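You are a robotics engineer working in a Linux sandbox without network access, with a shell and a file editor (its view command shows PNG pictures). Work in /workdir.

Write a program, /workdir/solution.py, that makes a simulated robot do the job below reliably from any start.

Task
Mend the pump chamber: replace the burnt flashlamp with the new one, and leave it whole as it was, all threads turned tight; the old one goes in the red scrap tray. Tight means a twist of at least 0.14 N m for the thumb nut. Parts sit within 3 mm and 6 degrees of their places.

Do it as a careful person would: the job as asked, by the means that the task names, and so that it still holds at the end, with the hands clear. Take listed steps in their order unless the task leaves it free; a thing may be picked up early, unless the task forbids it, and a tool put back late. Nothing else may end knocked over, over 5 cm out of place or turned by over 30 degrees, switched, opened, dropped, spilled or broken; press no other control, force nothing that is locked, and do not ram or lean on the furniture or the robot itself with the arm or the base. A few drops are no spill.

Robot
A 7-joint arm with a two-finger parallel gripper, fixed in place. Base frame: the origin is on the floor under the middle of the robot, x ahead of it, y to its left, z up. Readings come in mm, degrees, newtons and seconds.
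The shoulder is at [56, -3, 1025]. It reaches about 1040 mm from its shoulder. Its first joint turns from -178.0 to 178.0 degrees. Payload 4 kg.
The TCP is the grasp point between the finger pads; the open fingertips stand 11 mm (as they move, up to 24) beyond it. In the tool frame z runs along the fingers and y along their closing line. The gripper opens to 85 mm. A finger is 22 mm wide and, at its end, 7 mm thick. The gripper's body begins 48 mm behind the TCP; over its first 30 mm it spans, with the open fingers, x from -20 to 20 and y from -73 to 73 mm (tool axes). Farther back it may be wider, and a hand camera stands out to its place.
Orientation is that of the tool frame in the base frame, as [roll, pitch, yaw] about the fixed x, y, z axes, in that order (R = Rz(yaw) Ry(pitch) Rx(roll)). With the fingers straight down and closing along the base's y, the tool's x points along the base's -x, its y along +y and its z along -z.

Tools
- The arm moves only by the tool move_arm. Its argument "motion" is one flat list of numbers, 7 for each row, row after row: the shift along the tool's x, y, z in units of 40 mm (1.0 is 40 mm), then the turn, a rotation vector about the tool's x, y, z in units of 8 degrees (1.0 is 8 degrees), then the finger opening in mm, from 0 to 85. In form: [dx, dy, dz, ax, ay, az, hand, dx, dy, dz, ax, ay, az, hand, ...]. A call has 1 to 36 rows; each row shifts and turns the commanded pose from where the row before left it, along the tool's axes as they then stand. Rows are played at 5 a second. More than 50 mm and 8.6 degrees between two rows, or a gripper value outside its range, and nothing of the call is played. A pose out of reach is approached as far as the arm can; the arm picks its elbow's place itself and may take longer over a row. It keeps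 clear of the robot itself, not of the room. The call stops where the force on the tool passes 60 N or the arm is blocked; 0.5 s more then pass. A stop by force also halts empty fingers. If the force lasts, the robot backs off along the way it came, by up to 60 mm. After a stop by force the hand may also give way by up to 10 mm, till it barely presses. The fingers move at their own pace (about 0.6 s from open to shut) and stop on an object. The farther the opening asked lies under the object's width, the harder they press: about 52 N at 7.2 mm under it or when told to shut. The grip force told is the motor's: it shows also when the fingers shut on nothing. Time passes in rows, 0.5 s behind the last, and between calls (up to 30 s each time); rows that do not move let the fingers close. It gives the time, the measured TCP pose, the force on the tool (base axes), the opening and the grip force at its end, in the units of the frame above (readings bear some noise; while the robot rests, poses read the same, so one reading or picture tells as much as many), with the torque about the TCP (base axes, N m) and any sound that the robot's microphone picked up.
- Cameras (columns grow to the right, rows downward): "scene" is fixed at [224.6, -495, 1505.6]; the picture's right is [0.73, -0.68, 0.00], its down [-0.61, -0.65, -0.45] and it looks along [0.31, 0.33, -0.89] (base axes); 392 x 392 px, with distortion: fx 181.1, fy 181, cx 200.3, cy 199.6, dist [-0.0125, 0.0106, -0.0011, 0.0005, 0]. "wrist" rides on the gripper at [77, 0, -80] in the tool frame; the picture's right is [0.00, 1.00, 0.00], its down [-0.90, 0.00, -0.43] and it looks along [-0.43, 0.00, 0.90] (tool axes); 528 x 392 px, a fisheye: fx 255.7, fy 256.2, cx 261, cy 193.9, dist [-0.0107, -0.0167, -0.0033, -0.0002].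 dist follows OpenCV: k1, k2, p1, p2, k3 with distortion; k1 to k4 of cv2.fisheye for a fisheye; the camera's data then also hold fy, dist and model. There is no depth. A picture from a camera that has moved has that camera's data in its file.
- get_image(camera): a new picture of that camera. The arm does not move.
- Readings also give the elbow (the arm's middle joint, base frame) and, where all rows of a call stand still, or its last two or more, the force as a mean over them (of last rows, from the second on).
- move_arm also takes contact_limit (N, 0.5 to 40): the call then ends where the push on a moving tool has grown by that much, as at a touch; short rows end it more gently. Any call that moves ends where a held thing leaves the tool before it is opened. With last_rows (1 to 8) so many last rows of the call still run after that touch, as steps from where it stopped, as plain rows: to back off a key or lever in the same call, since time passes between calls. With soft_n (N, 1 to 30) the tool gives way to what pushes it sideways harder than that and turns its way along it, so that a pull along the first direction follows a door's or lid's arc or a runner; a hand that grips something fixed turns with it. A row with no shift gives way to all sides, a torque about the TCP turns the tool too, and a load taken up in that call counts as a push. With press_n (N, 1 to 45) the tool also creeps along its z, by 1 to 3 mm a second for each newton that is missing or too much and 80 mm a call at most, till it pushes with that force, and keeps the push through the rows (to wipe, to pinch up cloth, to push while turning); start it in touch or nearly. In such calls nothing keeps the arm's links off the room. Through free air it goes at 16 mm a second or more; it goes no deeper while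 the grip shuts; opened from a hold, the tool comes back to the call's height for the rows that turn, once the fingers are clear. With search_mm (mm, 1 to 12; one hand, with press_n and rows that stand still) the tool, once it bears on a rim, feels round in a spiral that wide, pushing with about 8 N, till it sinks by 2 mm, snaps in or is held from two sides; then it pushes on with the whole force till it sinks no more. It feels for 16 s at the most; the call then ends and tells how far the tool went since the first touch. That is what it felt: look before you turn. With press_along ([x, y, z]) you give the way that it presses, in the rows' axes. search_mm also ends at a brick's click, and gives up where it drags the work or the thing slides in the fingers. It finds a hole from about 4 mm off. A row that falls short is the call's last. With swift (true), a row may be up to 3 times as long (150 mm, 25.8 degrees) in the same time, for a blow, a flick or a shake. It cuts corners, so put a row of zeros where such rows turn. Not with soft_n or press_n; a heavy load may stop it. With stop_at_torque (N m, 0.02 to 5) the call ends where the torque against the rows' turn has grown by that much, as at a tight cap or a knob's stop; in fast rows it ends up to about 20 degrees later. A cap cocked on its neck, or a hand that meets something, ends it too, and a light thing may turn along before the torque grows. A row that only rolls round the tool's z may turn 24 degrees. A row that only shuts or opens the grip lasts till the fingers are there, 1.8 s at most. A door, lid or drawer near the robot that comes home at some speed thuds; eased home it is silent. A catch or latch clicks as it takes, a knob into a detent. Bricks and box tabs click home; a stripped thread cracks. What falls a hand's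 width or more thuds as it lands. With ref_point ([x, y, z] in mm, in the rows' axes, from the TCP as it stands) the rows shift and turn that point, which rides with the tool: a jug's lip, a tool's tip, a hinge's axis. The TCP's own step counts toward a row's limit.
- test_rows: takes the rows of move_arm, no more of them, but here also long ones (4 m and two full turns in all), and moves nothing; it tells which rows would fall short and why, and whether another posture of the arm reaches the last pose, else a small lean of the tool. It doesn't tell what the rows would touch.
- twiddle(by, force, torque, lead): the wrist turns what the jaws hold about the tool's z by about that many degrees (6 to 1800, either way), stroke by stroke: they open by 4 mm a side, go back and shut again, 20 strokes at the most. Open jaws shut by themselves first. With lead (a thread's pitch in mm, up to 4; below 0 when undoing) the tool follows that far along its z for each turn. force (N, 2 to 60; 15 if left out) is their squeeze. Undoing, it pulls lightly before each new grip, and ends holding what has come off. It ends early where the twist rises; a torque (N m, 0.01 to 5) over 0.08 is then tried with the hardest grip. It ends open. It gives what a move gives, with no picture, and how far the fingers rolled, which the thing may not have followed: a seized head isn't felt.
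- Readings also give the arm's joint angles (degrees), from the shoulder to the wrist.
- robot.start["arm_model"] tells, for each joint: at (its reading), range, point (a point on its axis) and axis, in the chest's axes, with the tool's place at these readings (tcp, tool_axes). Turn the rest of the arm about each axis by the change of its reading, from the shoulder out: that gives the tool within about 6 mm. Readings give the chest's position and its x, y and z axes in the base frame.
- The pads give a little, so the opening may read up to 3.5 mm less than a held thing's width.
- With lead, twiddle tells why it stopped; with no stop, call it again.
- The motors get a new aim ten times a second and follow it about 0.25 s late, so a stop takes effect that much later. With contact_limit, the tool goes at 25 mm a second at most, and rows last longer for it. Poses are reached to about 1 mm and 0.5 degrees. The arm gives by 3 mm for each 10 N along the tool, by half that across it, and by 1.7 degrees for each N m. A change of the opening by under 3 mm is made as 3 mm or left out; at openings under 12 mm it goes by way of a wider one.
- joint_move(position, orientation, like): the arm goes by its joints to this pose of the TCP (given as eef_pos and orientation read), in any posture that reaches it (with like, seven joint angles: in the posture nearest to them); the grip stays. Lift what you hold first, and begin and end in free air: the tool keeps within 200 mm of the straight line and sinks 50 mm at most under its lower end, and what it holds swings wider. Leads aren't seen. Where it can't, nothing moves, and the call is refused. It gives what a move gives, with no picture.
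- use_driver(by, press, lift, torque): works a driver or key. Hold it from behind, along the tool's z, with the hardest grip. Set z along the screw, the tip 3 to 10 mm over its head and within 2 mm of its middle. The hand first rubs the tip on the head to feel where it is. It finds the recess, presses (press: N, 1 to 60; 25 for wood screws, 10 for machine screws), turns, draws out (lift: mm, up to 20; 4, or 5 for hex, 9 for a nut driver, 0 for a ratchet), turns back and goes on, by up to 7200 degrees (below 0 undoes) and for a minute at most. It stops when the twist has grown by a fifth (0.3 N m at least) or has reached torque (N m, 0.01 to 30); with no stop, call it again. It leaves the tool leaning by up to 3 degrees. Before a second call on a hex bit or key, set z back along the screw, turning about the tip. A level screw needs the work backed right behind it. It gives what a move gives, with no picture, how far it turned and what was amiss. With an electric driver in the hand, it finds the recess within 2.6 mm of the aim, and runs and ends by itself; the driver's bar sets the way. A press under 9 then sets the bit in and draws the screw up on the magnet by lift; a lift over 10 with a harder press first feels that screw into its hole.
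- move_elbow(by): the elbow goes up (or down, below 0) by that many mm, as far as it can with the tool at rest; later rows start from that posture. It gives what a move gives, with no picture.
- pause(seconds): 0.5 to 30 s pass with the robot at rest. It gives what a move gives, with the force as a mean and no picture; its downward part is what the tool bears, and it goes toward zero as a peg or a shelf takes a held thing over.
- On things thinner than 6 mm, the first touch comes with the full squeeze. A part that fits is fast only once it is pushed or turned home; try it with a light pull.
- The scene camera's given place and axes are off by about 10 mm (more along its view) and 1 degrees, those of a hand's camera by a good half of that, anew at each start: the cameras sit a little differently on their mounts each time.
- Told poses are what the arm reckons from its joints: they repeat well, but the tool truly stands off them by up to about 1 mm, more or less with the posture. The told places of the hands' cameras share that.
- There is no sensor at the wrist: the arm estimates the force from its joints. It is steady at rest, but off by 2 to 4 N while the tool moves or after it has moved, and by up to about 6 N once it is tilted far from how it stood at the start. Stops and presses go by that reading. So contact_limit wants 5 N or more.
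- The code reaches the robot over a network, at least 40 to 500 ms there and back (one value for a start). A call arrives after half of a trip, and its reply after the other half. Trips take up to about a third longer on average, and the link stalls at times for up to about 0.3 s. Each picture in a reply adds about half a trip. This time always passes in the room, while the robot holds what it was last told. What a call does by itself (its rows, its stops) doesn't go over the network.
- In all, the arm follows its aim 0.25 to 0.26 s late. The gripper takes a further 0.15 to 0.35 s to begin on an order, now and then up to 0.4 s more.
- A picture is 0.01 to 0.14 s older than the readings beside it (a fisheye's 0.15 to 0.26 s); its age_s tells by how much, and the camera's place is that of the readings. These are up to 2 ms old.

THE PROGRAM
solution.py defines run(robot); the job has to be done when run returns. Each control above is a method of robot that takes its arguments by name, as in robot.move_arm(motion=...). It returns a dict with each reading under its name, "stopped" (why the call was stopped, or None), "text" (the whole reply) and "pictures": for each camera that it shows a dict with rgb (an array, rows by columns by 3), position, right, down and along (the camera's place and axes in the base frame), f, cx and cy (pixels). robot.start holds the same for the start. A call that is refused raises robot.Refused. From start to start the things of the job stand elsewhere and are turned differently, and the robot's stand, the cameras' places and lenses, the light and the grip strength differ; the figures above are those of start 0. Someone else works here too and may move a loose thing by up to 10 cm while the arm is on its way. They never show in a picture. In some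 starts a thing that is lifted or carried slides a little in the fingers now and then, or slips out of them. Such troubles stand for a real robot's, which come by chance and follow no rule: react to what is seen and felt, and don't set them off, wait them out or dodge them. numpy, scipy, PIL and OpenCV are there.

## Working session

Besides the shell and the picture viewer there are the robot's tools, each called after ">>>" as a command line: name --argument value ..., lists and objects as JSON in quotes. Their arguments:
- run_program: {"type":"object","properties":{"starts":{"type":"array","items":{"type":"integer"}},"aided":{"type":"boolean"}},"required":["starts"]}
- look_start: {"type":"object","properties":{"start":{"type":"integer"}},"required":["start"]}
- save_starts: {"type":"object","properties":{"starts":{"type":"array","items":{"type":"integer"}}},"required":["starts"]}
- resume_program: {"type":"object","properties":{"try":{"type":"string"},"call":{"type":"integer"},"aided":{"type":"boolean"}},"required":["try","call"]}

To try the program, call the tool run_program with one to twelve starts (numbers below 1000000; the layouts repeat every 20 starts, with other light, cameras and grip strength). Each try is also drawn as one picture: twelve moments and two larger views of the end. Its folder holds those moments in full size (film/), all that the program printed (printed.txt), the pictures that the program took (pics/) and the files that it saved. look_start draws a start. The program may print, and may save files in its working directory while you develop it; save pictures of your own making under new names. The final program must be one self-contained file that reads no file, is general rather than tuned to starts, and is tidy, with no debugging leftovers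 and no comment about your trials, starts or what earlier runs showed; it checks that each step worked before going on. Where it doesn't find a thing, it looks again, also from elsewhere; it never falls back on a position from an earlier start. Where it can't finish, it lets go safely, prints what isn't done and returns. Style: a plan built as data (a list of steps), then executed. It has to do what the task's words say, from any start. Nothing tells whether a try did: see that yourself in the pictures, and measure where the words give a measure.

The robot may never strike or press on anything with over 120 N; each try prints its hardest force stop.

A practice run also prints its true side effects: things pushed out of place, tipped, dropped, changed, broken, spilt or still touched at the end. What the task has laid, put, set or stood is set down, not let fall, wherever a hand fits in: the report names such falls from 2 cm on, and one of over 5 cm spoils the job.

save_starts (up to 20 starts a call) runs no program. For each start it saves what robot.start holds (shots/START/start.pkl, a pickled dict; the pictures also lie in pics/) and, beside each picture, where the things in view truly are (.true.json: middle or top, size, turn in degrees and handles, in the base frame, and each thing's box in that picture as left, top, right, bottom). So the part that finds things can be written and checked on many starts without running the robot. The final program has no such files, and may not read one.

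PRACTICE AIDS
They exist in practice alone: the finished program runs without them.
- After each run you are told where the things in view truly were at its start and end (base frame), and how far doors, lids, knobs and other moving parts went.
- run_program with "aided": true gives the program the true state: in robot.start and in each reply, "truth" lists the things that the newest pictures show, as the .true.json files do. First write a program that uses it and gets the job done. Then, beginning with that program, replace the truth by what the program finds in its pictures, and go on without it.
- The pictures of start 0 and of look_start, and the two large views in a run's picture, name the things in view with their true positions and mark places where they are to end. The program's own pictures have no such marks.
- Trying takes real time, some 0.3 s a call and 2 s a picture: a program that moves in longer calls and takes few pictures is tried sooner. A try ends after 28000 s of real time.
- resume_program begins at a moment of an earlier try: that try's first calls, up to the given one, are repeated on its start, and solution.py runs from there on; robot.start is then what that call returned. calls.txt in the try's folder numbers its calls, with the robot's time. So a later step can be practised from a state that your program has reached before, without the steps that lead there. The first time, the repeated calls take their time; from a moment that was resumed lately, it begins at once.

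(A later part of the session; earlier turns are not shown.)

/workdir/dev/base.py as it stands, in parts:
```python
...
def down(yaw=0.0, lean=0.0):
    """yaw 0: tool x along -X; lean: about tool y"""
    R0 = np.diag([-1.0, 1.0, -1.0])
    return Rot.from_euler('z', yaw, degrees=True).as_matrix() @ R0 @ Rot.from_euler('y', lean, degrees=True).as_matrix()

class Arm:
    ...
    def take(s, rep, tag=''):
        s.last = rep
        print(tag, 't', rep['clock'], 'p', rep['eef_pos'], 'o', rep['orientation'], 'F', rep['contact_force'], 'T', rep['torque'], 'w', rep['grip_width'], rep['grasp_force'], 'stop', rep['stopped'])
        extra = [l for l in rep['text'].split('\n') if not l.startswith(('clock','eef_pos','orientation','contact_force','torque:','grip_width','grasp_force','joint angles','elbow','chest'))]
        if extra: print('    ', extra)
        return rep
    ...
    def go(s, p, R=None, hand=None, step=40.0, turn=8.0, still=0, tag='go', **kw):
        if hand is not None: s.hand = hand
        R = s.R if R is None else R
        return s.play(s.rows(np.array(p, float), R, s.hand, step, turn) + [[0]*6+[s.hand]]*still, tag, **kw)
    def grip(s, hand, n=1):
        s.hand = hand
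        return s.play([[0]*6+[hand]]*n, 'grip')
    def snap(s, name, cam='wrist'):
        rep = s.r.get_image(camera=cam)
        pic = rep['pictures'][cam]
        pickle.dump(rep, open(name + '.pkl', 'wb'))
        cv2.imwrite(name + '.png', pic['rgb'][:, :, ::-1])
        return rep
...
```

```bash
cd /workdir; ls runs/003_start0 runs/003_start0/*/; head -30 runs/003_start0/printed.txt | cut -c1-1500; cat runs/003_start0/calls.txt | cut -c1-200
```

```text
runs/003_start0:
a1.pkl
a1.png
a10.pkl
a10.png
a11.pkl
a11.png
a2.pkl
a2.png
a3.pkl
a3.png
a4.pkl
a4.png
a5.pkl
a5.png
a6.pkl
a6.png
a7.pkl
a7.png
a8.pkl
a8.png
a9.pkl
a9.png
calls.txt
film
film.png
pics
printed.txt
solution.py

runs/003_start0/film/:
00_0s.png
01_5s.png
02_5s.png
03_12s.png
04_12s.png
05_19s.png
06_19s.png
07_26s.png
08_26s.png
09_34s.png
10_34s.png
11_35s.png

runs/003_start0/pics/:
000_scene.json
000_scene.png
000_wrist.json
000_wrist.png
002_wrist.json
002_wrist.png
005_wrist.json
005_wrist.png
007_wrist.json
007_wrist.png
009_wrist.json
009_wrist.png
012_wrist.json
012_wrist.png
014_wrist.json
014_wrist.png
016_wrist.json
016_wrist.png
020_wrist.json
020_wrist.png
024_wrist.json
024_wrist.png
026_wrist.json
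026_wrist.png
029_wrist.json
029_wrist.png
dict_keys(['stopped', 'text', 'clock', 'eef_pos', 'orientation', 'contact_force', 'torque', 'grip_width', 'grasp_force', 'joint angles', 'elbow', 'chest position', 'chest axes', 'truth', 'pictures', 'arm_model'])
[{'name': 'new flashlamp', 'centre': [416.0, -298.0, 926.0], 'size': [154.0, 12.0, 12.0], 'yaw': -89.0, 'tilt': 0, 'foot_top_z': [920.0, 932.0]}, {'name': 'chamber cover', 'centre': [560.0, -10.0, 950.0], 'size': [216.0, 57.0, 48.0], 'yaw': -90.0, 'tilt': 0, 'foot_top_z': [926.0, 974.0]}, {'name': 'thumb nut', 'centre': [560.0, 89.0, 984.0], 'size': [22.0, 22.0, 21.0], 'yaw': -90.0, 'tilt': 0, 'foot_top_z': [974.0, 995.0]}, {'name': 'thumb nut', 'centre': [560.0, -109.0, 984.0], 'size': [22.0, 22.0, 21.0], 'yaw': -90.0, 'tilt': 0, 'foot_top_z': [974.0, 995.0]}, {'name': 'red scrap tray', 'top': [541.0, -300.0, 904.0], 'size': [188.0, 78.0], 'yaw': -69.0}, {'name': 'lamp rest', 'centre': [416.0, -298.0, 914.0], 'size': [170.0, 50.0, 29.0], 'yaw': -89.0, 'tilt': 0, 'foot_top_z': [900.0, 929.0]}, {'name': 'scrap tray', 'centre': [541.0, -300.0, 911.0], 'size': [200.0, 90.0, 22.0], 'yaw': -69.0, 'tilt': 0, 'foot_top_z': [900.0, 922.0]}]
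go t 3.3 p [450.0, -9.5, 1155.4] o [-179.9, 0.1, -179.9] F [-0.1, -1.2, 0.5] T [0.08, 0.04, 0.17] w 85.2 0.0 stop None
     ["joints allow a turn about the tool's z of: [0.0, -360.0]"]
clock: 3.3
eef_pos: [450.0, -9.5, 1155.4]
orientation: [-179.9, 0.1, -179.9]
contact_force: [-0.1, -1.2, 0.5]
torque: [0.08, 0.04, 0.17]
grip_width: 85.2
grasp_force: 0.0
joint angles: [11.2, 10.3, 16.3, 75.1, -2.8, 94.8, -175.3]
elbow: [136.9, 9.0, 1438.1]
joints allow a turn about the tool's z of: [0.0, -360.0]
chest position: [-0.0, 0.2, 1024.8]
chest axes: [[1.0, 0.0, 0.0], [0.0, 1.0, 0.0], [0.0, 0.0, 1.0]]
dict_keys([])
taken
go t 5.3 p [469.9, -10.6, 1059.4] o [180.0, 0.0, -179.9] F [-0.1, -1.7, 1.8] T [0.07, 0.18, -0.04] w 85.2 0.0 stop None
     ["joints allow a turn about the tool's z of: [0.0, -360.0]"]
go t 7.6 p [499.8, -10.6, 1060.2] o [179.8, -25.0, 179.9] F [0.0, -0.7, 1.5] T [0.07, -0.02, 0.08] w 85.2 0.0 stop None
     ["joints allow a turn about the tool's z of: [20.0, -360.0]"]
go t 9.9 p [559.4, -9.1, 1050.5] o [-179.8, -0.1, 180.0] F [-0.5, -0.8, 0.6] T [0.04, -0.03, -0.02] w 85.2 0.0 stop None
     ["joints allow a turn about the tool's z of: [10.0, -360.0]"]
go t 11.8 p [600.4, -10.7, 1049.3] o [179.9, 0.1, 179.9] F [-1.1, 0.0, -1.0] T [-0.13, -0.04, -0.04] w 85.2 0.0 stop None
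     ["joints allow a turn about the tool's z of: [10.0, -360.0]"]
go t 14.0 p [560.1, -109.1, 1030.6] o [179.9, -0.1, -180.0] F [-2.5, 1.0, 0.1] T [-0.19, -0.21, -0.04] w 85.2 0.1 stop None
     ["joints allow a turn about the tool's z of: [20.0, -360.0]"]
go t 16.4 p [559.9, 89.6, 1029.8] o [-180.0, -0.1, -180.0] F [-0.9, -1.1, -0.1] T [0.18, 0.02, -0.12] w 85.2 0.1 stop None
     ["joints allow a turn about the tool's z of: [0.0, -360.0]"]
1 3.3 s move_arm
2 3.6 s get_image
3 5.3 s move_arm
4 5.7 s get_image
5 7.6 s move_arm
6 7.9 s get_image
7 9.9 s move_arm
8 10.2 s get_image
9 11.8 s move_arm
10 12.1 s get_image
11 14.0 s move_arm
12 14.3 s get_image
13 16.4 s move_arm
14 16.7 s get_image
15 19.1 s move_arm
16 22.5 s move_arm
17 22.8 s get_image
18 26.4 s move_arm
19 28.8 s move_arm
20 29.1 s get_image
21 30.9 s move_arm
22 31.2 s get_image
23 34.1 s move_arm
24 34.4 s get_image
```

```bash
cd /workdir; cat > dev/mont.py <<'EOF'
import sys, cv2, numpy as np
# usage: mont.py out cols scale files...
out, cols, sc = sys.argv[1], int(sys.argv[2]), float(sys.argv[3])
ims=[]
for f in sys.argv[4:]:
    crop=None
    if '@' in f: f,c=f.split('@'); crop=list(map(int,c.split(',')))
    m=cv2.imread(f)
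    if crop: m=m[crop[1]:crop[3],crop[0]:crop[2]]
    m=cv2.resize(m,None,fx=sc,fy=sc,interpolation=cv2.INTER_CUBIC)
    cv2.putText(m,'/'.join(f.split('/')[-2:])[-30:],(4,14),0,0.45,(0,255,255),1)
    ims.append(m)
h=max(m.shape[0] for m in ims); w=max(m.shape[1] for m in ims)
rows=-(-len(ims)//cols)
W=np.zeros((h*rows,w*cols,3),np.uint8)
for i,m in enumerate(ims): W[i//cols*h:i//cols*h+m.shape[0], i%cols*w:i%cols*w+m.shape[1]]=m
cv2.imwrite(out,W)
EOF
R=runs/003_start0; python3 dev/mont.py m.png 2 1.7 $R/a2.png $R/a3.png $R/a4.png $R/a5.png;  python3 dev/mont.py m2.png 2 1.7 $R/a6.png $R/a7.png $R/a8.png $R/a9.png
```

```text
(no output)
```

View /workdir/m.png

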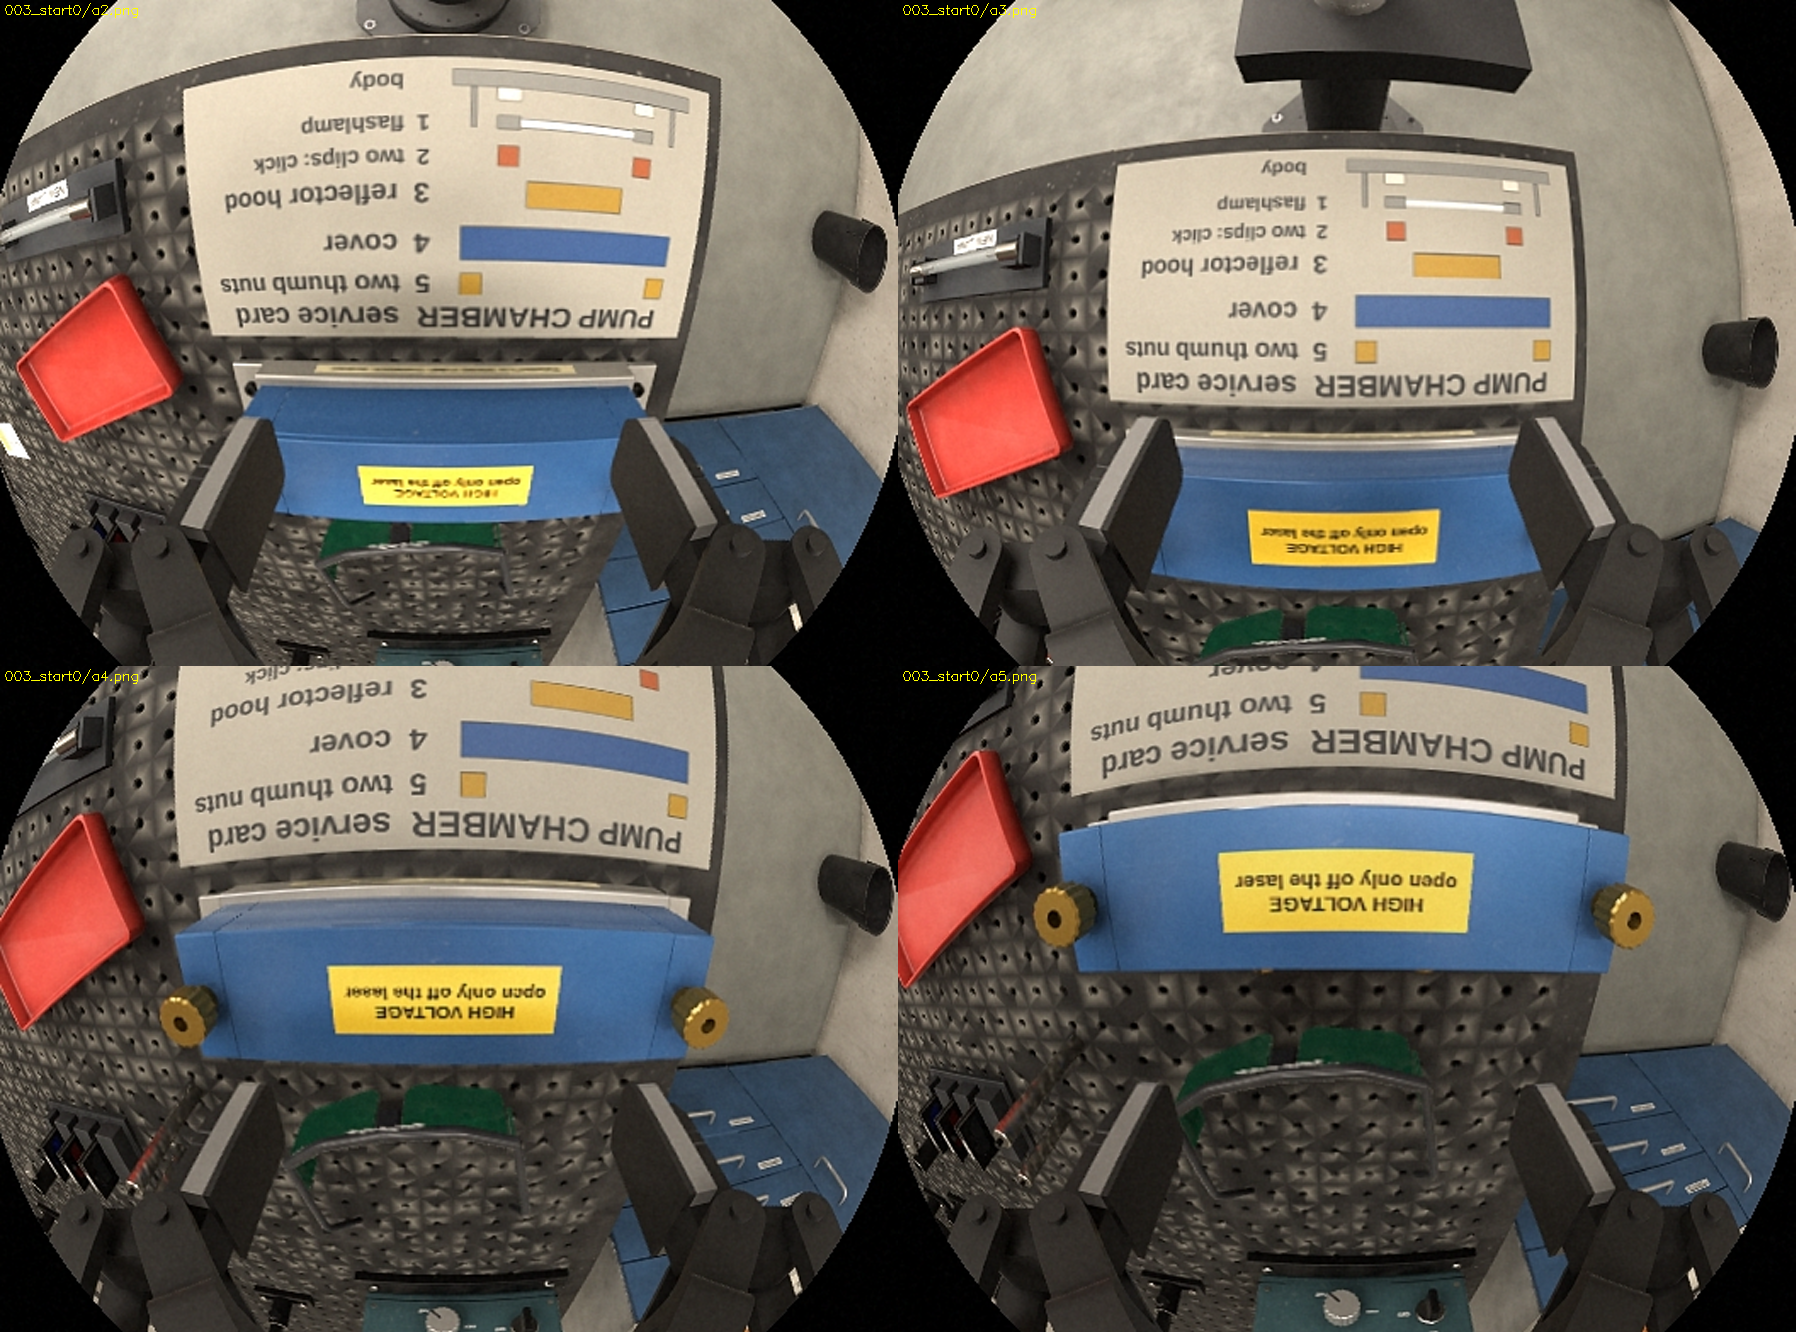

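View /workdir/m2.png

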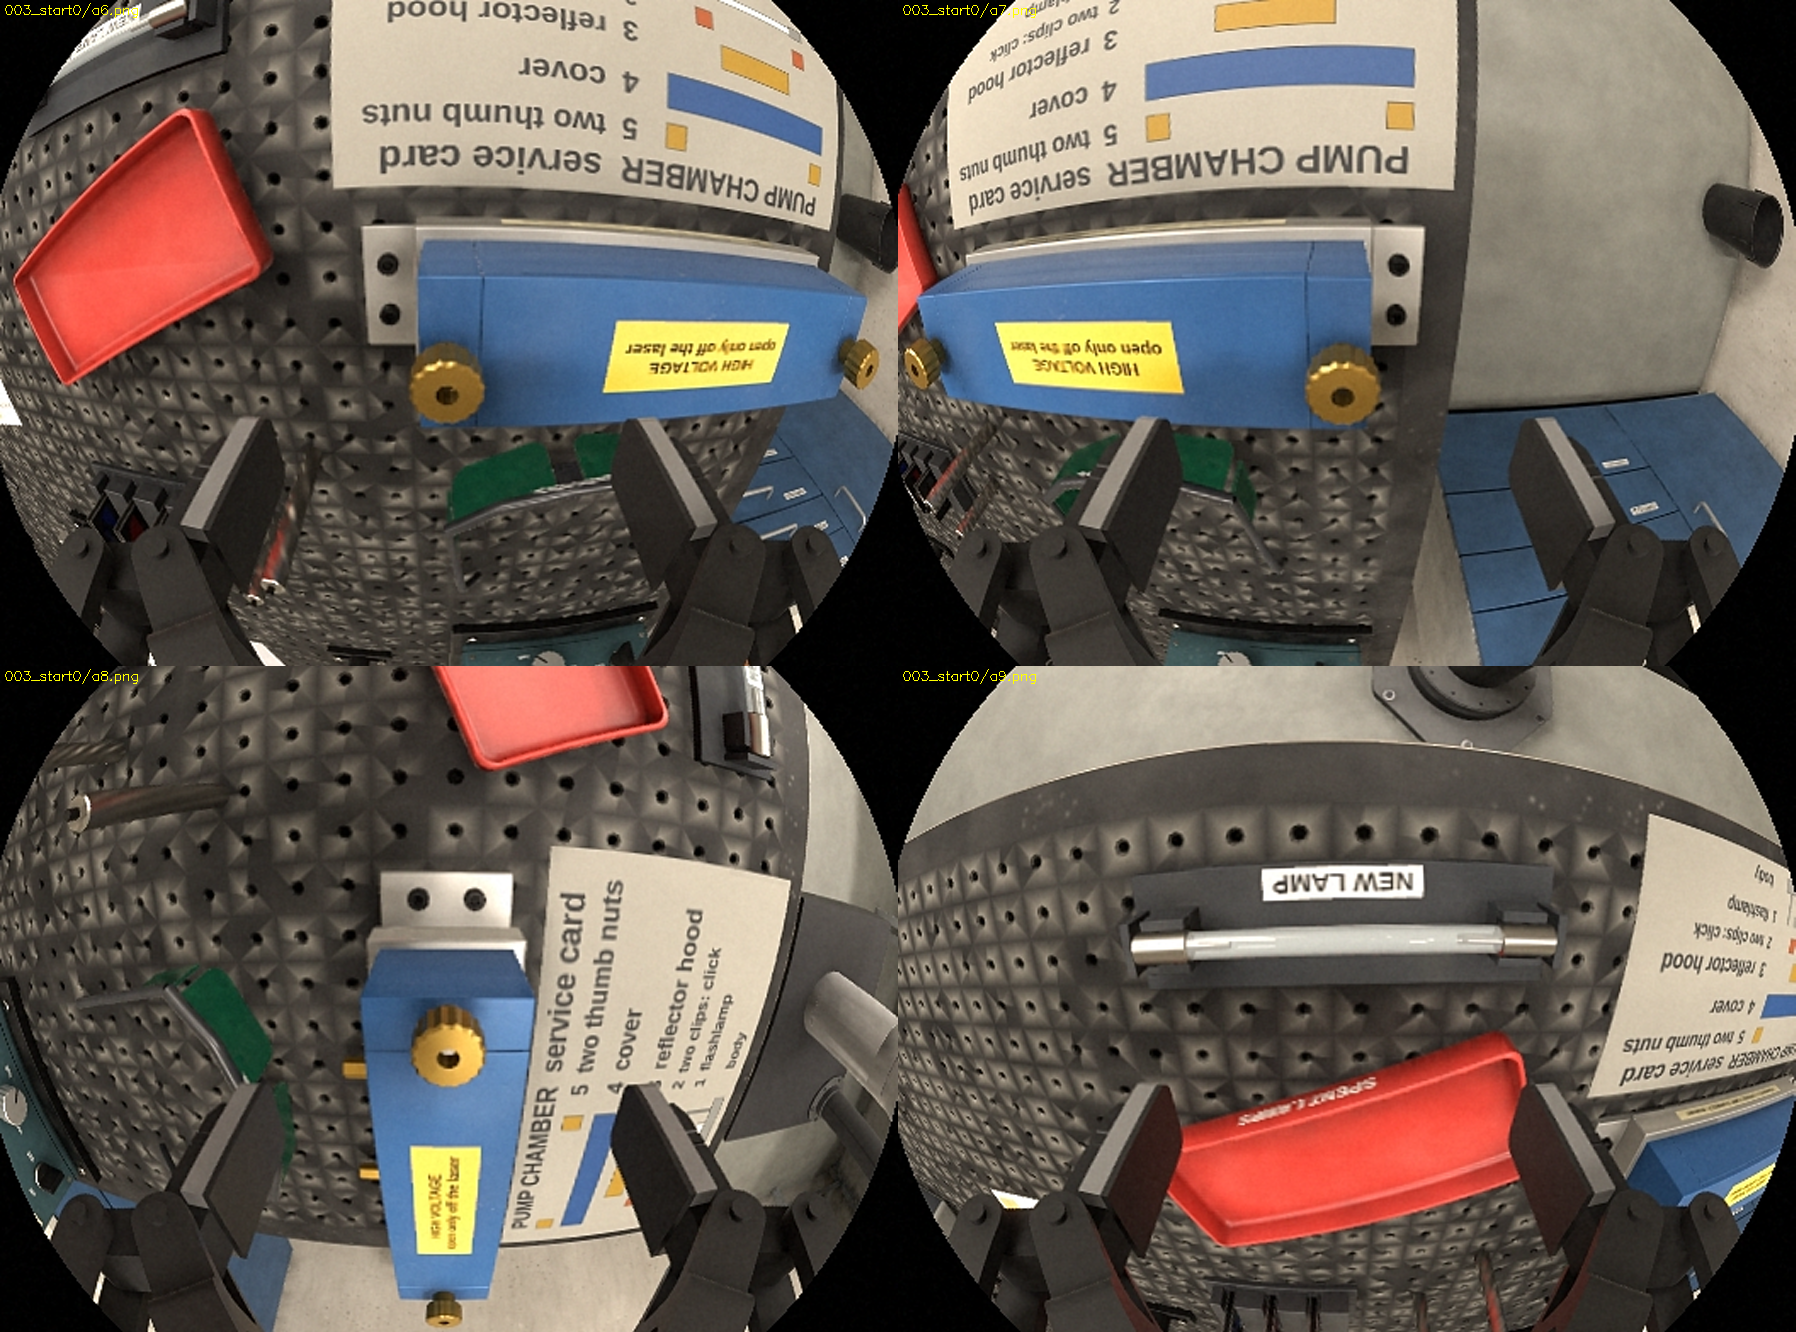

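```bash
cd /workdir; cat > dev/e2.py <<'EOF'
def tr(rep, names=None):
    for t in rep['truth']:
        if names is None or any(n in t['name'] for n in names): print('      ', t)
def run(robot):
    a = Arm(robot)
    a.go([450, -150, 1150], down(90), still=1)
    a.go([560, -109, 1050], down(90), hand=40, still=2); tr(a.snap('b1'), ['nut'])
    a.go([560, -109, 1001], down(90), step=10, still=2, contact_limit=10); a.snap('b2')
    a.grip(20); a.snap('b3')
    for i in range(8):
        r = a.take(robot.twiddle(by=-360, force=30, lead=-1.5), 'tw')
        tr(a.snap('b4_%d' % i), ['nut'])
        if r['grasp_force'] > 5: break
    a.go(a.p + [0, 0, 30], step=10, still=2); tr(a.snap('b5'))
EOF
cat dev/base.py dev/e2.py > solution.py
```

```text
(no output)
```

>>> run_program --starts '[0]' --aided true

```text
start 0: the program ran to its end; ended at 237 s after 21 calls; force stops 0; side effects: none; picture: runs/004_start0/film.png
truly, at the start (base frame, mm): new flashlamp middle [416.0, -298.0, 926.0], turned -89.0 degrees; chamber cover middle [560.0, -10.0, 950.0], turned -90.0 degrees; thumb nut middle [560.0, 89.0, 984.0], turned -90.0 degrees; thumb nut middle [560.0, -109.0, 984.0], turned -90.0 degrees; red scrap tray top [541.0, -300.0, 904.0], turned -69.0 degrees; lamp rest middle [416.0, -298.0, 914.0], turned -89.0 degrees; scrap tray middle [541.0, -300.0, 911.0], turned -69.0 degrees
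truly, at the end (base frame, mm): new flashlamp middle [416.0, -298.0, 926.0], turned -89.0 degrees; chamber cover middle [560.0, -10.0, 950.0], turned -90.0 degrees; thumb nut middle [560.0, 89.0, 984.0], turned -90.0 degrees; thumb nut middle [560.0, -109.0, 990.0], turned -76.0 degrees; red scrap tray top [541.0, -300.0, 904.0], turned -69.0 degrees; long steel post middle [670.0, -190.0, 952.0], turned -90.0 degrees; laser safety glasses middle [722.0, -30.0, 925.0], turned -80.0 degrees; scrap tray middle [541.0, -300.0, 911.0], turned -69.0 degrees; short steel post middle [740.0, -230.0, 940.0], turned -90.0 degrees; lamp rest middle [416.0, -298.0, 914.0], turned -89.0 degrees; grey glass filter middle [750.0, -321.0, 931.0], turned -90.0 degrees; red glass filter middle [750.0, -356.0, 931.0], turned -90.0 degrees; filter rack middle [750.0, -350.0, 913.0], turned -90.0 degrees; blue glass filter middle [750.0, -391.0, 931.0], turned -90.0 degrees; laser power knob middle [914.0, -10.0, 955.0], turned to 135.0 degrees (shut 0.0, open 270.0); laser switch middle [914.0, 70.0, 960.0], turned to 0.0 degrees (shut 0.0, open 90.0)
truly, parts that move: laser power knob turns from 0 (shut) to 270 (open) degrees: 135 at the start, 135 to 135 on the way, 135 at the end; laser switch turns from 0 (shut) to 90 (open) degrees: 0 at the start, 0 to 0 on the way, 0 at the end
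0.0]"]
       {'name': 'new flashlamp', 'centre': [416.0, -298.0, 926.0], 'size': [154.0, 12.0, 12.0], 'yaw': -89.0, 'tilt': 0, 'foot_top_z': [920.0, 932.0]}
       {'name': 'chamber cover', 'centre': [560.0, -10.0, 950.0], 'size': [216.0, 57.0, 48.0], 'yaw': -90.0, 'tilt': 0, 'foot_top_z': [926.0, 974.0]}
       {'name': 'thumb nut', 'centre': [560.0, 89.0, 984.0], 'size': [22.0, 22.0, 21.0], 'yaw': -90.0, 'tilt': 0, 'foot_top_z': [974.0, 995.0]}
       {'name': 'thumb nut', 'centre': [560.0, -109.0, 990.0], 'size': [22.0, 22.0, 21.0], 'yaw': -76.0, 'tilt': 0, 'foot_top_z': [980.0, 1001.0]}
       {'name': 'red scrap tray', 'top': [541.0, -300.0, 904.0], 'size': [188.0, 78.0], 'yaw': -69.0}
       {'name': 'long steel post', 'centre': [670.0, -190.0, 952.0], 'size': [13.0, 13.0, 105.0], 'yaw': -90.0, 'tilt': 0, 'foot_top_z': [900.0, 1005.0]}
       {'name': 'laser safety glasses', 'centre': [722.0, -30.0, 925.0], 'size': [154.0, 146.0, 51.0], 'yaw': -80.0, 'tilt': 0, 'foot_top_z': [899.0, 951.0]}
       {'name': 'scrap tray', 'centre': [541.0, -300.0, 911.0], 'size': [200.0, 90.0, 22.0], 'yaw': -69.0, 'tilt': 0, 'foot_top_z': [900.0, 922.0]}
       {'name': 'short steel post', 'centre': [740.0, -230.0, 940.0], 'size': [13.0, 13.0, 80.0], 'yaw': -90.0, 'tilt': 0, 'foot_top_z': [900.0, 980.0]}
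       {'name': 'lamp rest', 'centre': [416.0, -298.0, 914.0], 'size': [170.0, 50.0, 29.0], 'yaw': -89.0, 'tilt': 0, 'foot_top_z': [900.0, 929.0]}
       {'name': 'grey glass filter', 'centre': [750.0, -321.0, 931.0], 'size': [6.0, 50.0, 50.0], 'yaw': -90.0, 'tilt': 0, 'foot_top_z': [906.0, 956.0]}
       {'name': 'red glass filter', 'centre': [750.0, -356.0, 931.0], 'size': [6.0, 50.0, 50.0], 'yaw': -90.0, 'tilt': 0, 'foot_top_z': [906.0, 956.0]}
       {'name': 'filter rack', 'centre': [750.0, -350.0, 913.0], 'size': [130.0, 80.0, 26.0], 'yaw': -90.0, 'tilt': 0, 'foot_top_z': [900.0, 926.0]}
       {'name': 'blue glass filter', 'centre': [750.0, -391.0, 931.0], 'size': [6.0, 50.0, 50.0], 'yaw': -90.0, 'tilt': 0, 'foot_top_z': [906.0, 956.0]}
       {'name': 'laser power knob', 'centre': [914.0, -10.0, 955.0], 'handles': [[913.0, -10.0, 955.0]], 'moves': 'turns', 'axis': [1.0, 0.0, 0.0], 'pivot': [925.0, -10.0, 955.0], 'now': 135.0, 'shut_open': [0.0, 270.0]}
       {'name': 'laser switch', 'centre': [914.0, 70.0, 960.0], 'handles': [[907.0, 70.0, 960.0]], 'moves': 'turns', 'axis': [1.0, 0.0, 0.0], 'pivot': [925.0, 70.0, 960.0], 'now': 0.0, 'shut_open': [0.0, 90.0]}
```

```bash
cd /workdir; R=runs/004_start0; grep -v "laser\|filter\|post\|tray\|lamp\|89.0, 984" $R/printed.txt | cut -c1-400; python3 dev/mont.py m.png 3 1.2 $R/b1.png $R/b2.png $R/b3.png $R/b4_0.png $R/b4_7.png $R/b5.png; cp $R/film.png m2.png
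```

```text
go t 3.3 p [450.1, -150.1, 1150.3] o [179.8, 0.0, -90.1] F [0.0, -1.2, 1.0] T [0.11, 0.04, 0.14] w 85.2 0.1 stop None
     ["joints allow a turn about the tool's z of: [110.0, -290.0]"]
go t 5.3 p [560.4, -108.9, 1050.6] o [-179.7, 0.1, -90.1] F [0.2, -1.5, -0.3] T [0.08, 0.14, -0.04] w 40.4 0.1 stop None
     ['mean force: [-0.17, -1.49, -0.7]', "joints allow a turn about the tool's z of: [100.0, -290.0]"]
       {'name': 'thumb nut', 'centre': [560.0, -109.0, 984.0], 'size': [22.0, 22.0, 21.0], 'yaw': -90.0, 'tilt': 0, 'foot_top_z': [974.0, 995.0]}
go t 9.0 p [559.9, -109.0, 1001.1] o [-179.7, 0.1, -90.1] F [-2.0, -2.2, 2.7] T [0.18, -0.17, 0.02] w 40.4 0.1 stop None
     ['mean force: [-1.79, -2.1, 2.64]', "joints allow a turn about the tool's z of: [100.0, -300.0]"]
grip t 10.8 p [560.2, -109.0, 1001.6] o [180.0, -0.3, -90.1] F [1.0, -3.2, 0.4] T [0.3, -0.13, -0.06] w 22.0 17.8 stop None
     ['mean force: [-0.75, -2.34, 0.88]', "joints allow a turn about the tool's z of: [100.0, -300.0]"]
tw t 39.3 p [560.4, -108.6, 1002.3] o [-179.9, 0.3, 90.1] F [-0.7, -1.6, 0.8] T [0.21, -0.1, -0.06] w 32.4 0.1 stop None
     ['mean force: [-0.7, -1.67, 0.78]', 'fingers rolled: -360.0', 'strokes: 3']
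       {'name': 'thumb nut', 'centre': [560.0, -109.0, 985.0], 'size': [22.0, 22.0, 21.0], 'yaw': -90.0, 'tilt': 0, 'foot_top_z': [975.0, 996.0]}
tw t 78.0 p [560.5, -109.2, 1003.6] o [179.6, 0.7, 90.0] F [-0.8, -1.2, -0.4] T [0.1, -0.16, -0.04] w 32.4 0.2 stop None
     ['mean force: [-0.8, -1.18, -0.39]', 'fingers rolled: -360.0', 'strokes: 4']
       {'name': 'thumb nut', 'centre': [560.0, -109.0, 986.0], 'size': [22.0, 22.0, 21.0], 'yaw': -90.0, 'tilt': 0, 'foot_top_z': [976.0, 997.0]}
tw t 116.8 p [560.0, -109.0, 1004.2] o [179.1, 1.0, 90.4] F [0.3, -0.2, -1.1] T [-0.03, 0.1, 0.0] w 32.4 0.0 stop None
     ['mean force: [0.33, -0.27, -1.12]', 'fingers rolled: -360.0', 'strokes: 4']
       {'name': 'thumb nut', 'centre': [560.0, -109.0, 987.0], 'size': [22.0, 22.0, 21.0], 'yaw': -90.0, 'tilt': 0, 'foot_top_z': [977.0, 998.0]}
tw t 155.6 p [560.1, -108.3, 1005.4] o [179.0, 1.1, 91.0] F [-1.4, -0.7, 0.2] T [0.06, -0.28, -0.06] w 32.4 0.2 stop None
     ['mean force: [-1.39, -0.61, 0.15]', 'fingers rolled: -360.0', 'strokes: 4']
       {'name': 'thumb nut', 'centre': [560.0, -109.0, 988.0], 'size': [22.0, 22.0, 21.0], 'yaw': -88.0, 'tilt': 0, 'foot_top_z': [978.0, 999.0]}
tw t 195.9 p [560.1, -108.7, 1006.7] o [179.2, 1.0, 91.1] F [0.0, -0.2, -1.0] T [0.01, -0.06, 0.01] w 32.4 0.1 stop None
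     ['mean force: [0.01, -0.23, -1.09]', 'fingers rolled: -360.0', 'strokes: 4']
       {'name': 'thumb nut', 'centre': [560.0, -109.0, 989.0], 'size': [22.0, 22.0, 21.0], 'yaw': -85.0, 'tilt': 0, 'foot_top_z': [979.0, 1000.0]}
tw t 233.5 p [560.2, -108.9, 1013.2] o [179.1, 0.9, 90.9] F [-0.9, -0.9, -0.7] T [0.07, -0.24, -0.12] w 21.6 51.7 stop it has come off its thread and is still held
     ['fingers rolled: -360.0', 'strokes: 4', 'stopped: it has come off its thread and is still held']
       {'name': 'thumb nut', 'centre': [560.0, -109.0, 995.0], 'size': [22.0, 22.0, 21.0], 'yaw': -80.0, 'tilt': 0, 'foot_top_z': [985.0, 1006.0]}
go t 236.3 p [560.2, -109.0, 1043.5] o [179.0, 0.8, 90.9] F [-1.2, 0.5, -0.4] T [-0.27, -0.33, -0.01] w 20.0 0.0 stop None
     ['mean force: [-1.18, 0.52, -0.49]', "joints allow a turn about the tool's z of: [320.0, -110.0]"]
       {'name': 'chamber cover', 'centre': [560.0, -10.0, 950.0], 'size': [216.0, 57.0, 48.0], 'yaw': -90.0, 'tilt': 0, 'foot_top_z': [926.0, 974.0]}
       {'name': 'thumb nut', 'centre': [560.0, -109.0, 990.0], 'size': [22.0, 22.0, 21.0], 'yaw': -76.0, 'tilt': 0, 'foot_top_z': [980.0, 1001.0]}[ WARN:0@0.053] global loadsave.cpp:275 findDecoder imread_('runs/004_start0/b4_7.png'): can't open/read file: check file path/integrity
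Traceback (most recent call last):
  File "/workdir/dev/mont.py", line 10, in <module>
    m=cv2.resize(m,None,fx=sc,fy=sc,interpolation=cv2.INTER_CUBIC)
cv2.error: OpenCV(4.12.0) /io/opencv/modules/imgproc/src/resize.cpp:4208: error: (-215:Assertion failed) !ssize.empty() in function 'resize'
```

View /workdir/m.png

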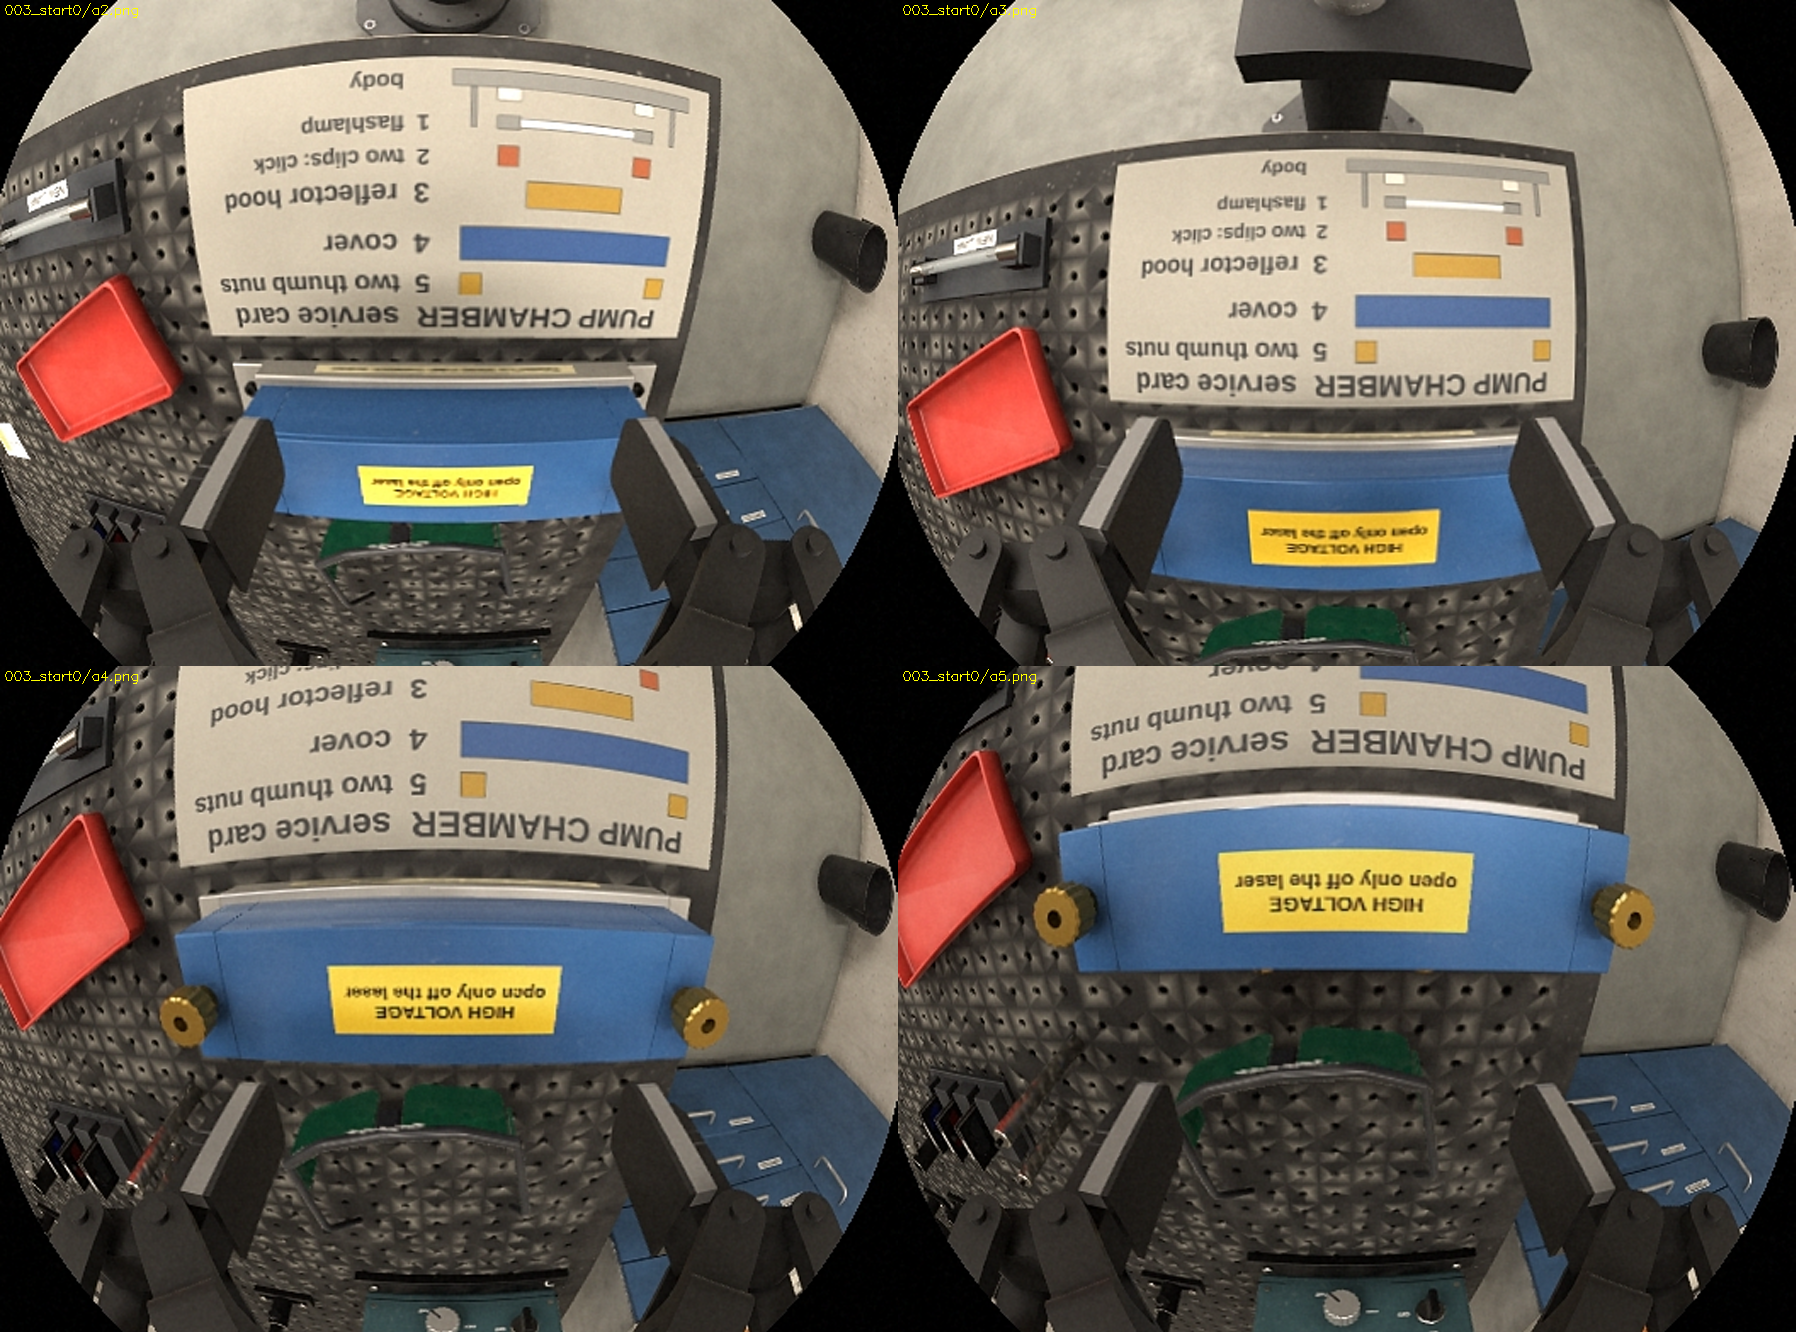

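```bash
cd /workdir; cat > dev/e3.py <<'EOF'
def tr(rep, names=None):
    for t in rep['truth']:
        if not any(n in t['name'] for n in ['laser','filter','post','tray','rest']): print('      ', t)
def run(robot):
    a = Arm(robot)
    a.go([450, -150, 1150], down(90), still=1)
    for k, (y, py) in enumerate([(-109, -130), (89, -90)]):
        a.go([560, y, 1050], down(90), hand=40, still=2)
        a.go([560, y, 1001], down(90), step=10, still=2, contact_limit=10)
        for i in range(4):
            r = a.take(robot.twiddle(by=-1800, force=30, lead=-1.0), 'tw')
            if r['grasp_force'] > 5: break
        a.hand = 10
        a.go(a.p + [0, 0, 30], step=10, still=2); tr(a.snap('c%d' % k))
        a.go([400, py, 1040], down(90), still=1)
        a.go([400, py, 945], down(90), still=2)
        a.go([400, py, 915], down(90), step=2, contact_limit=6); tr(a.snap('d%d' % k))
        a.grip(40)
        a.go([400, py, 1050], down(90), still=1)
    a.go([560, -10, 1050], down(90), hand=85, still=2); tr(a.snap('e0'))
    a.go([560, -10, 968], down(90), step=10, still=2, contact_limit=10); tr(a.snap('e1'))
    a.grip(45); tr(a.snap('e2'))
    a.go([560, -10, 1050], down(90), step=5, still=2); tr(a.snap('e3'))
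    a.go([465, -10, 1050], down(90), still=2); tr(a.snap('e4'))
    a.go([465, -10, 960], down(90), still=2)
    a.go([465, -10, 930], down(90), step=2, contact_limit=8); tr(a.snap('e5'))
    a.grip(85)
    a.go([465, -10, 1050], down(90), still=2); tr(a.snap('e6'))
    a.go([560, -10, 1020], down(90), still=2); tr(a.snap('f0'))
    a.go([560, 50, 1020], down(90), still=2); tr(a.snap('f1'))
    a.go([560, -70, 1000], down(90), still=2); a.snap('f2')
    a.go([560, -10, 1020], down(0), still=2); a.snap('f3')
    a.go([600, -10, 1000], down(0), still=2); a.snap('f4')
    a.go([560, -10, 1020], down(90), still=2)
    a.go([560, -10, 1020], down(180), still=2); a.snap('f5')
    a.go([560, -10, 1010], down(180, -35), still=2); a.snap('f6')
    a.go([560, -60, 1010], down(180, -35), still=2); a.snap('f7')
    a.go([560, -10, 1040], down(90), still=2)
EOF
cat dev/base.py dev/e3.py > solution.py
```

```text
(no output)
```

>>> run_program --starts '[0]' --aided true

```text
start 0: the program ran to its end; ended at 288 s after 62 calls; force stops 0; side effects: none; picture: runs/005_start0/film.png
truly, at the start (base frame, mm): new flashlamp middle [416.0, -298.0, 926.0], turned -89.0 degrees; chamber cover middle [560.0, -10.0, 950.0], turned -90.0 degrees; thumb nut middle [560.0, 89.0, 984.0], turned -90.0 degrees; thumb nut middle [560.0, -109.0, 984.0], turned -90.0 degrees; red scrap tray top [541.0, -300.0, 904.0], turned -69.0 degrees; lamp rest middle [416.0, -298.0, 914.0], turned -89.0 degrees; scrap tray middle [541.0, -300.0, 911.0], turned -69.0 degrees
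truly, at the end (base frame, mm): new flashlamp middle [416.0, -298.0, 926.0], turned -89.0 degrees; chamber cover middle [560.0, -10.0, 950.0], turned -90.0 degrees; thumb nut middle [412.0, -80.0, 911.0], turned 66.0 degrees; red scrap tray top [541.0, -300.0, 904.0], turned -69.0 degrees; laser safety glasses middle [722.0, -30.0, 925.0], turned -80.0 degrees; long steel post middle [670.0, -190.0, 952.0], turned -90.0 degrees; short steel post middle [740.0, -230.0, 940.0], turned -90.0 degrees; scrap tray middle [541.0, -300.0, 911.0], turned -69.0 degrees; laser power knob middle [914.0, -10.0, 955.0], turned to 135.0 degrees (shut 0.0, open 270.0); lamp rest middle [416.0, -298.0, 914.0], turned -89.0 degrees; laser switch middle [914.0, 70.0, 960.0], turned to 0.0 degrees (shut 0.0, open 90.0); grey glass filter middle [750.0, -321.0, 931.0], turned -90.0 degrees; filter rack middle [750.0, -350.0, 913.0], turned -90.0 degrees; red glass filter middle [750.0, -356.0, 931.0], turned -90.0 degrees; blue glass filter middle [750.0, -391.0, 931.0], turned -90.0 degrees
truly, parts that move: laser power knob turns from 0 (shut) to 270 (open) degrees: 135 at the start, 135 to 135 on the way, 135 at the end; laser switch turns from 0 (shut) to 90 (open) degrees: 0 at the start, 0 to 0 on the way, 0 at the end
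21.0], 'yaw': 66.0, 'tilt': 0, 'foot_top_z': [901.0, 922.0]}
go t 274.0 p [424.5, -12.0, 943.7] o [-174.8, -1.0, -104.8] F [-1.8, -1.4, 0.2] T [0.27, -0.27, -0.11] w 85.2 0.0 stop None
     ['out of reach, approached as far as the arm can: row 1 (row 1: joint 6, 7 at its end (1 is at the shoulder); short by 39.0 mm and 4.0 degrees)', "joints allow a turn about the tool's z of: [360.0, 0.0]"]
go t 277.6 p [560.2, -10.0, 1020.5] o [-179.6, 0.0, 180.0] F [-0.3, -0.4, 1.5] T [-0.06, -0.03, -0.05] w 85.2 0.1 stop None
     ['mean force: [-0.59, -0.72, 0.95]', "joints allow a turn about the tool's z of: [350.0, -40.0]"]
go t 279.7 p [599.6, -9.7, 1000.4] o [179.7, 0.0, 180.0] F [-2.0, -1.3, 0.8] T [0.03, -0.35, 0.04] w 85.2 0.1 stop None
     ['mean force: [-1.47, -1.07, 0.68]', "joints allow a turn about the tool's z of: [350.0, -40.0]"]
go t 282.5 p [579.4, -9.1, 1008.8] o [-179.8, 0.2, -137.2] F [-0.7, 0.0, 1.2] T [0.04, 0.0, 0.03] w 85.2 0.0 stop None
     ['out of reach, approached as far as the arm can: row 7 (row 7: joint 6, 7 at its end (1 is at the shoulder); short by 3.0 mm and 7.0 degrees)', "joints allow a turn about the tool's z of: [360.0, 0.0]"]
go t 283.5 p [578.6, -8.4, 1008.9] o [-179.8, 0.3, -137.2] F [-0.8, -0.5, 0.9] T [0.09, -0.09, -0.05] w 85.2 0.1 stop None
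     ['out of reach, approached as far as the arm can: row 1 (row 1: joint 6, 7 at its end (1 is at the shoulder); short by 1.0 mm and 7.0 degrees)', "joints allow a turn about the tool's z of: [360.0, 0.0]"]
go t 285.0 p [577.9, -7.8, 1007.9] o [-179.8, 0.3, -136.7] F [0.1, -1.4, -0.4] T [0.18, -0.01, 0.01] w 85.2 0.0 stop None
     ['out of reach, approached as far as the arm can: row 1 (row 1: joint 6, 7 at its end (1 is at the shoulder); short by 1.0 mm and 7.0 degrees)', "joints allow a turn about the tool's z of: [360.0, 0.0]"]
go t 286.4 p [576.9, -7.8, 1008.1] o [-179.8, 0.8, -136.2] F [-1.4, -1.0, 0.1] T [0.11, -0.3, -0.07] w 85.2 0.1 stop None
     ['out of reach, approached as far as the arm can: row 1 (row 1: joint 6, 7 at its end (1 is at the shoulder); short by 3.0 mm and 7.0 degrees)', "joints allow a turn about the tool's z of: [360.0, 0.0]"]
go t 287.9 p [576.0, -6.9, 1007.9] o [-179.8, 0.8, -136.2] F [-1.8, -1.8, -0.2] T [0.21, -0.39, -0.06] w 85.2 0.0 stop None
     ['out of reach, approached as far as the arm can: row 1 (row 1: joint 6, 7 at its end (1 is at the shoulder); short by 6.0 mm and 7.0 degrees)', "joints allow a turn about the tool's z of: [360.0, 0.0]"]
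```

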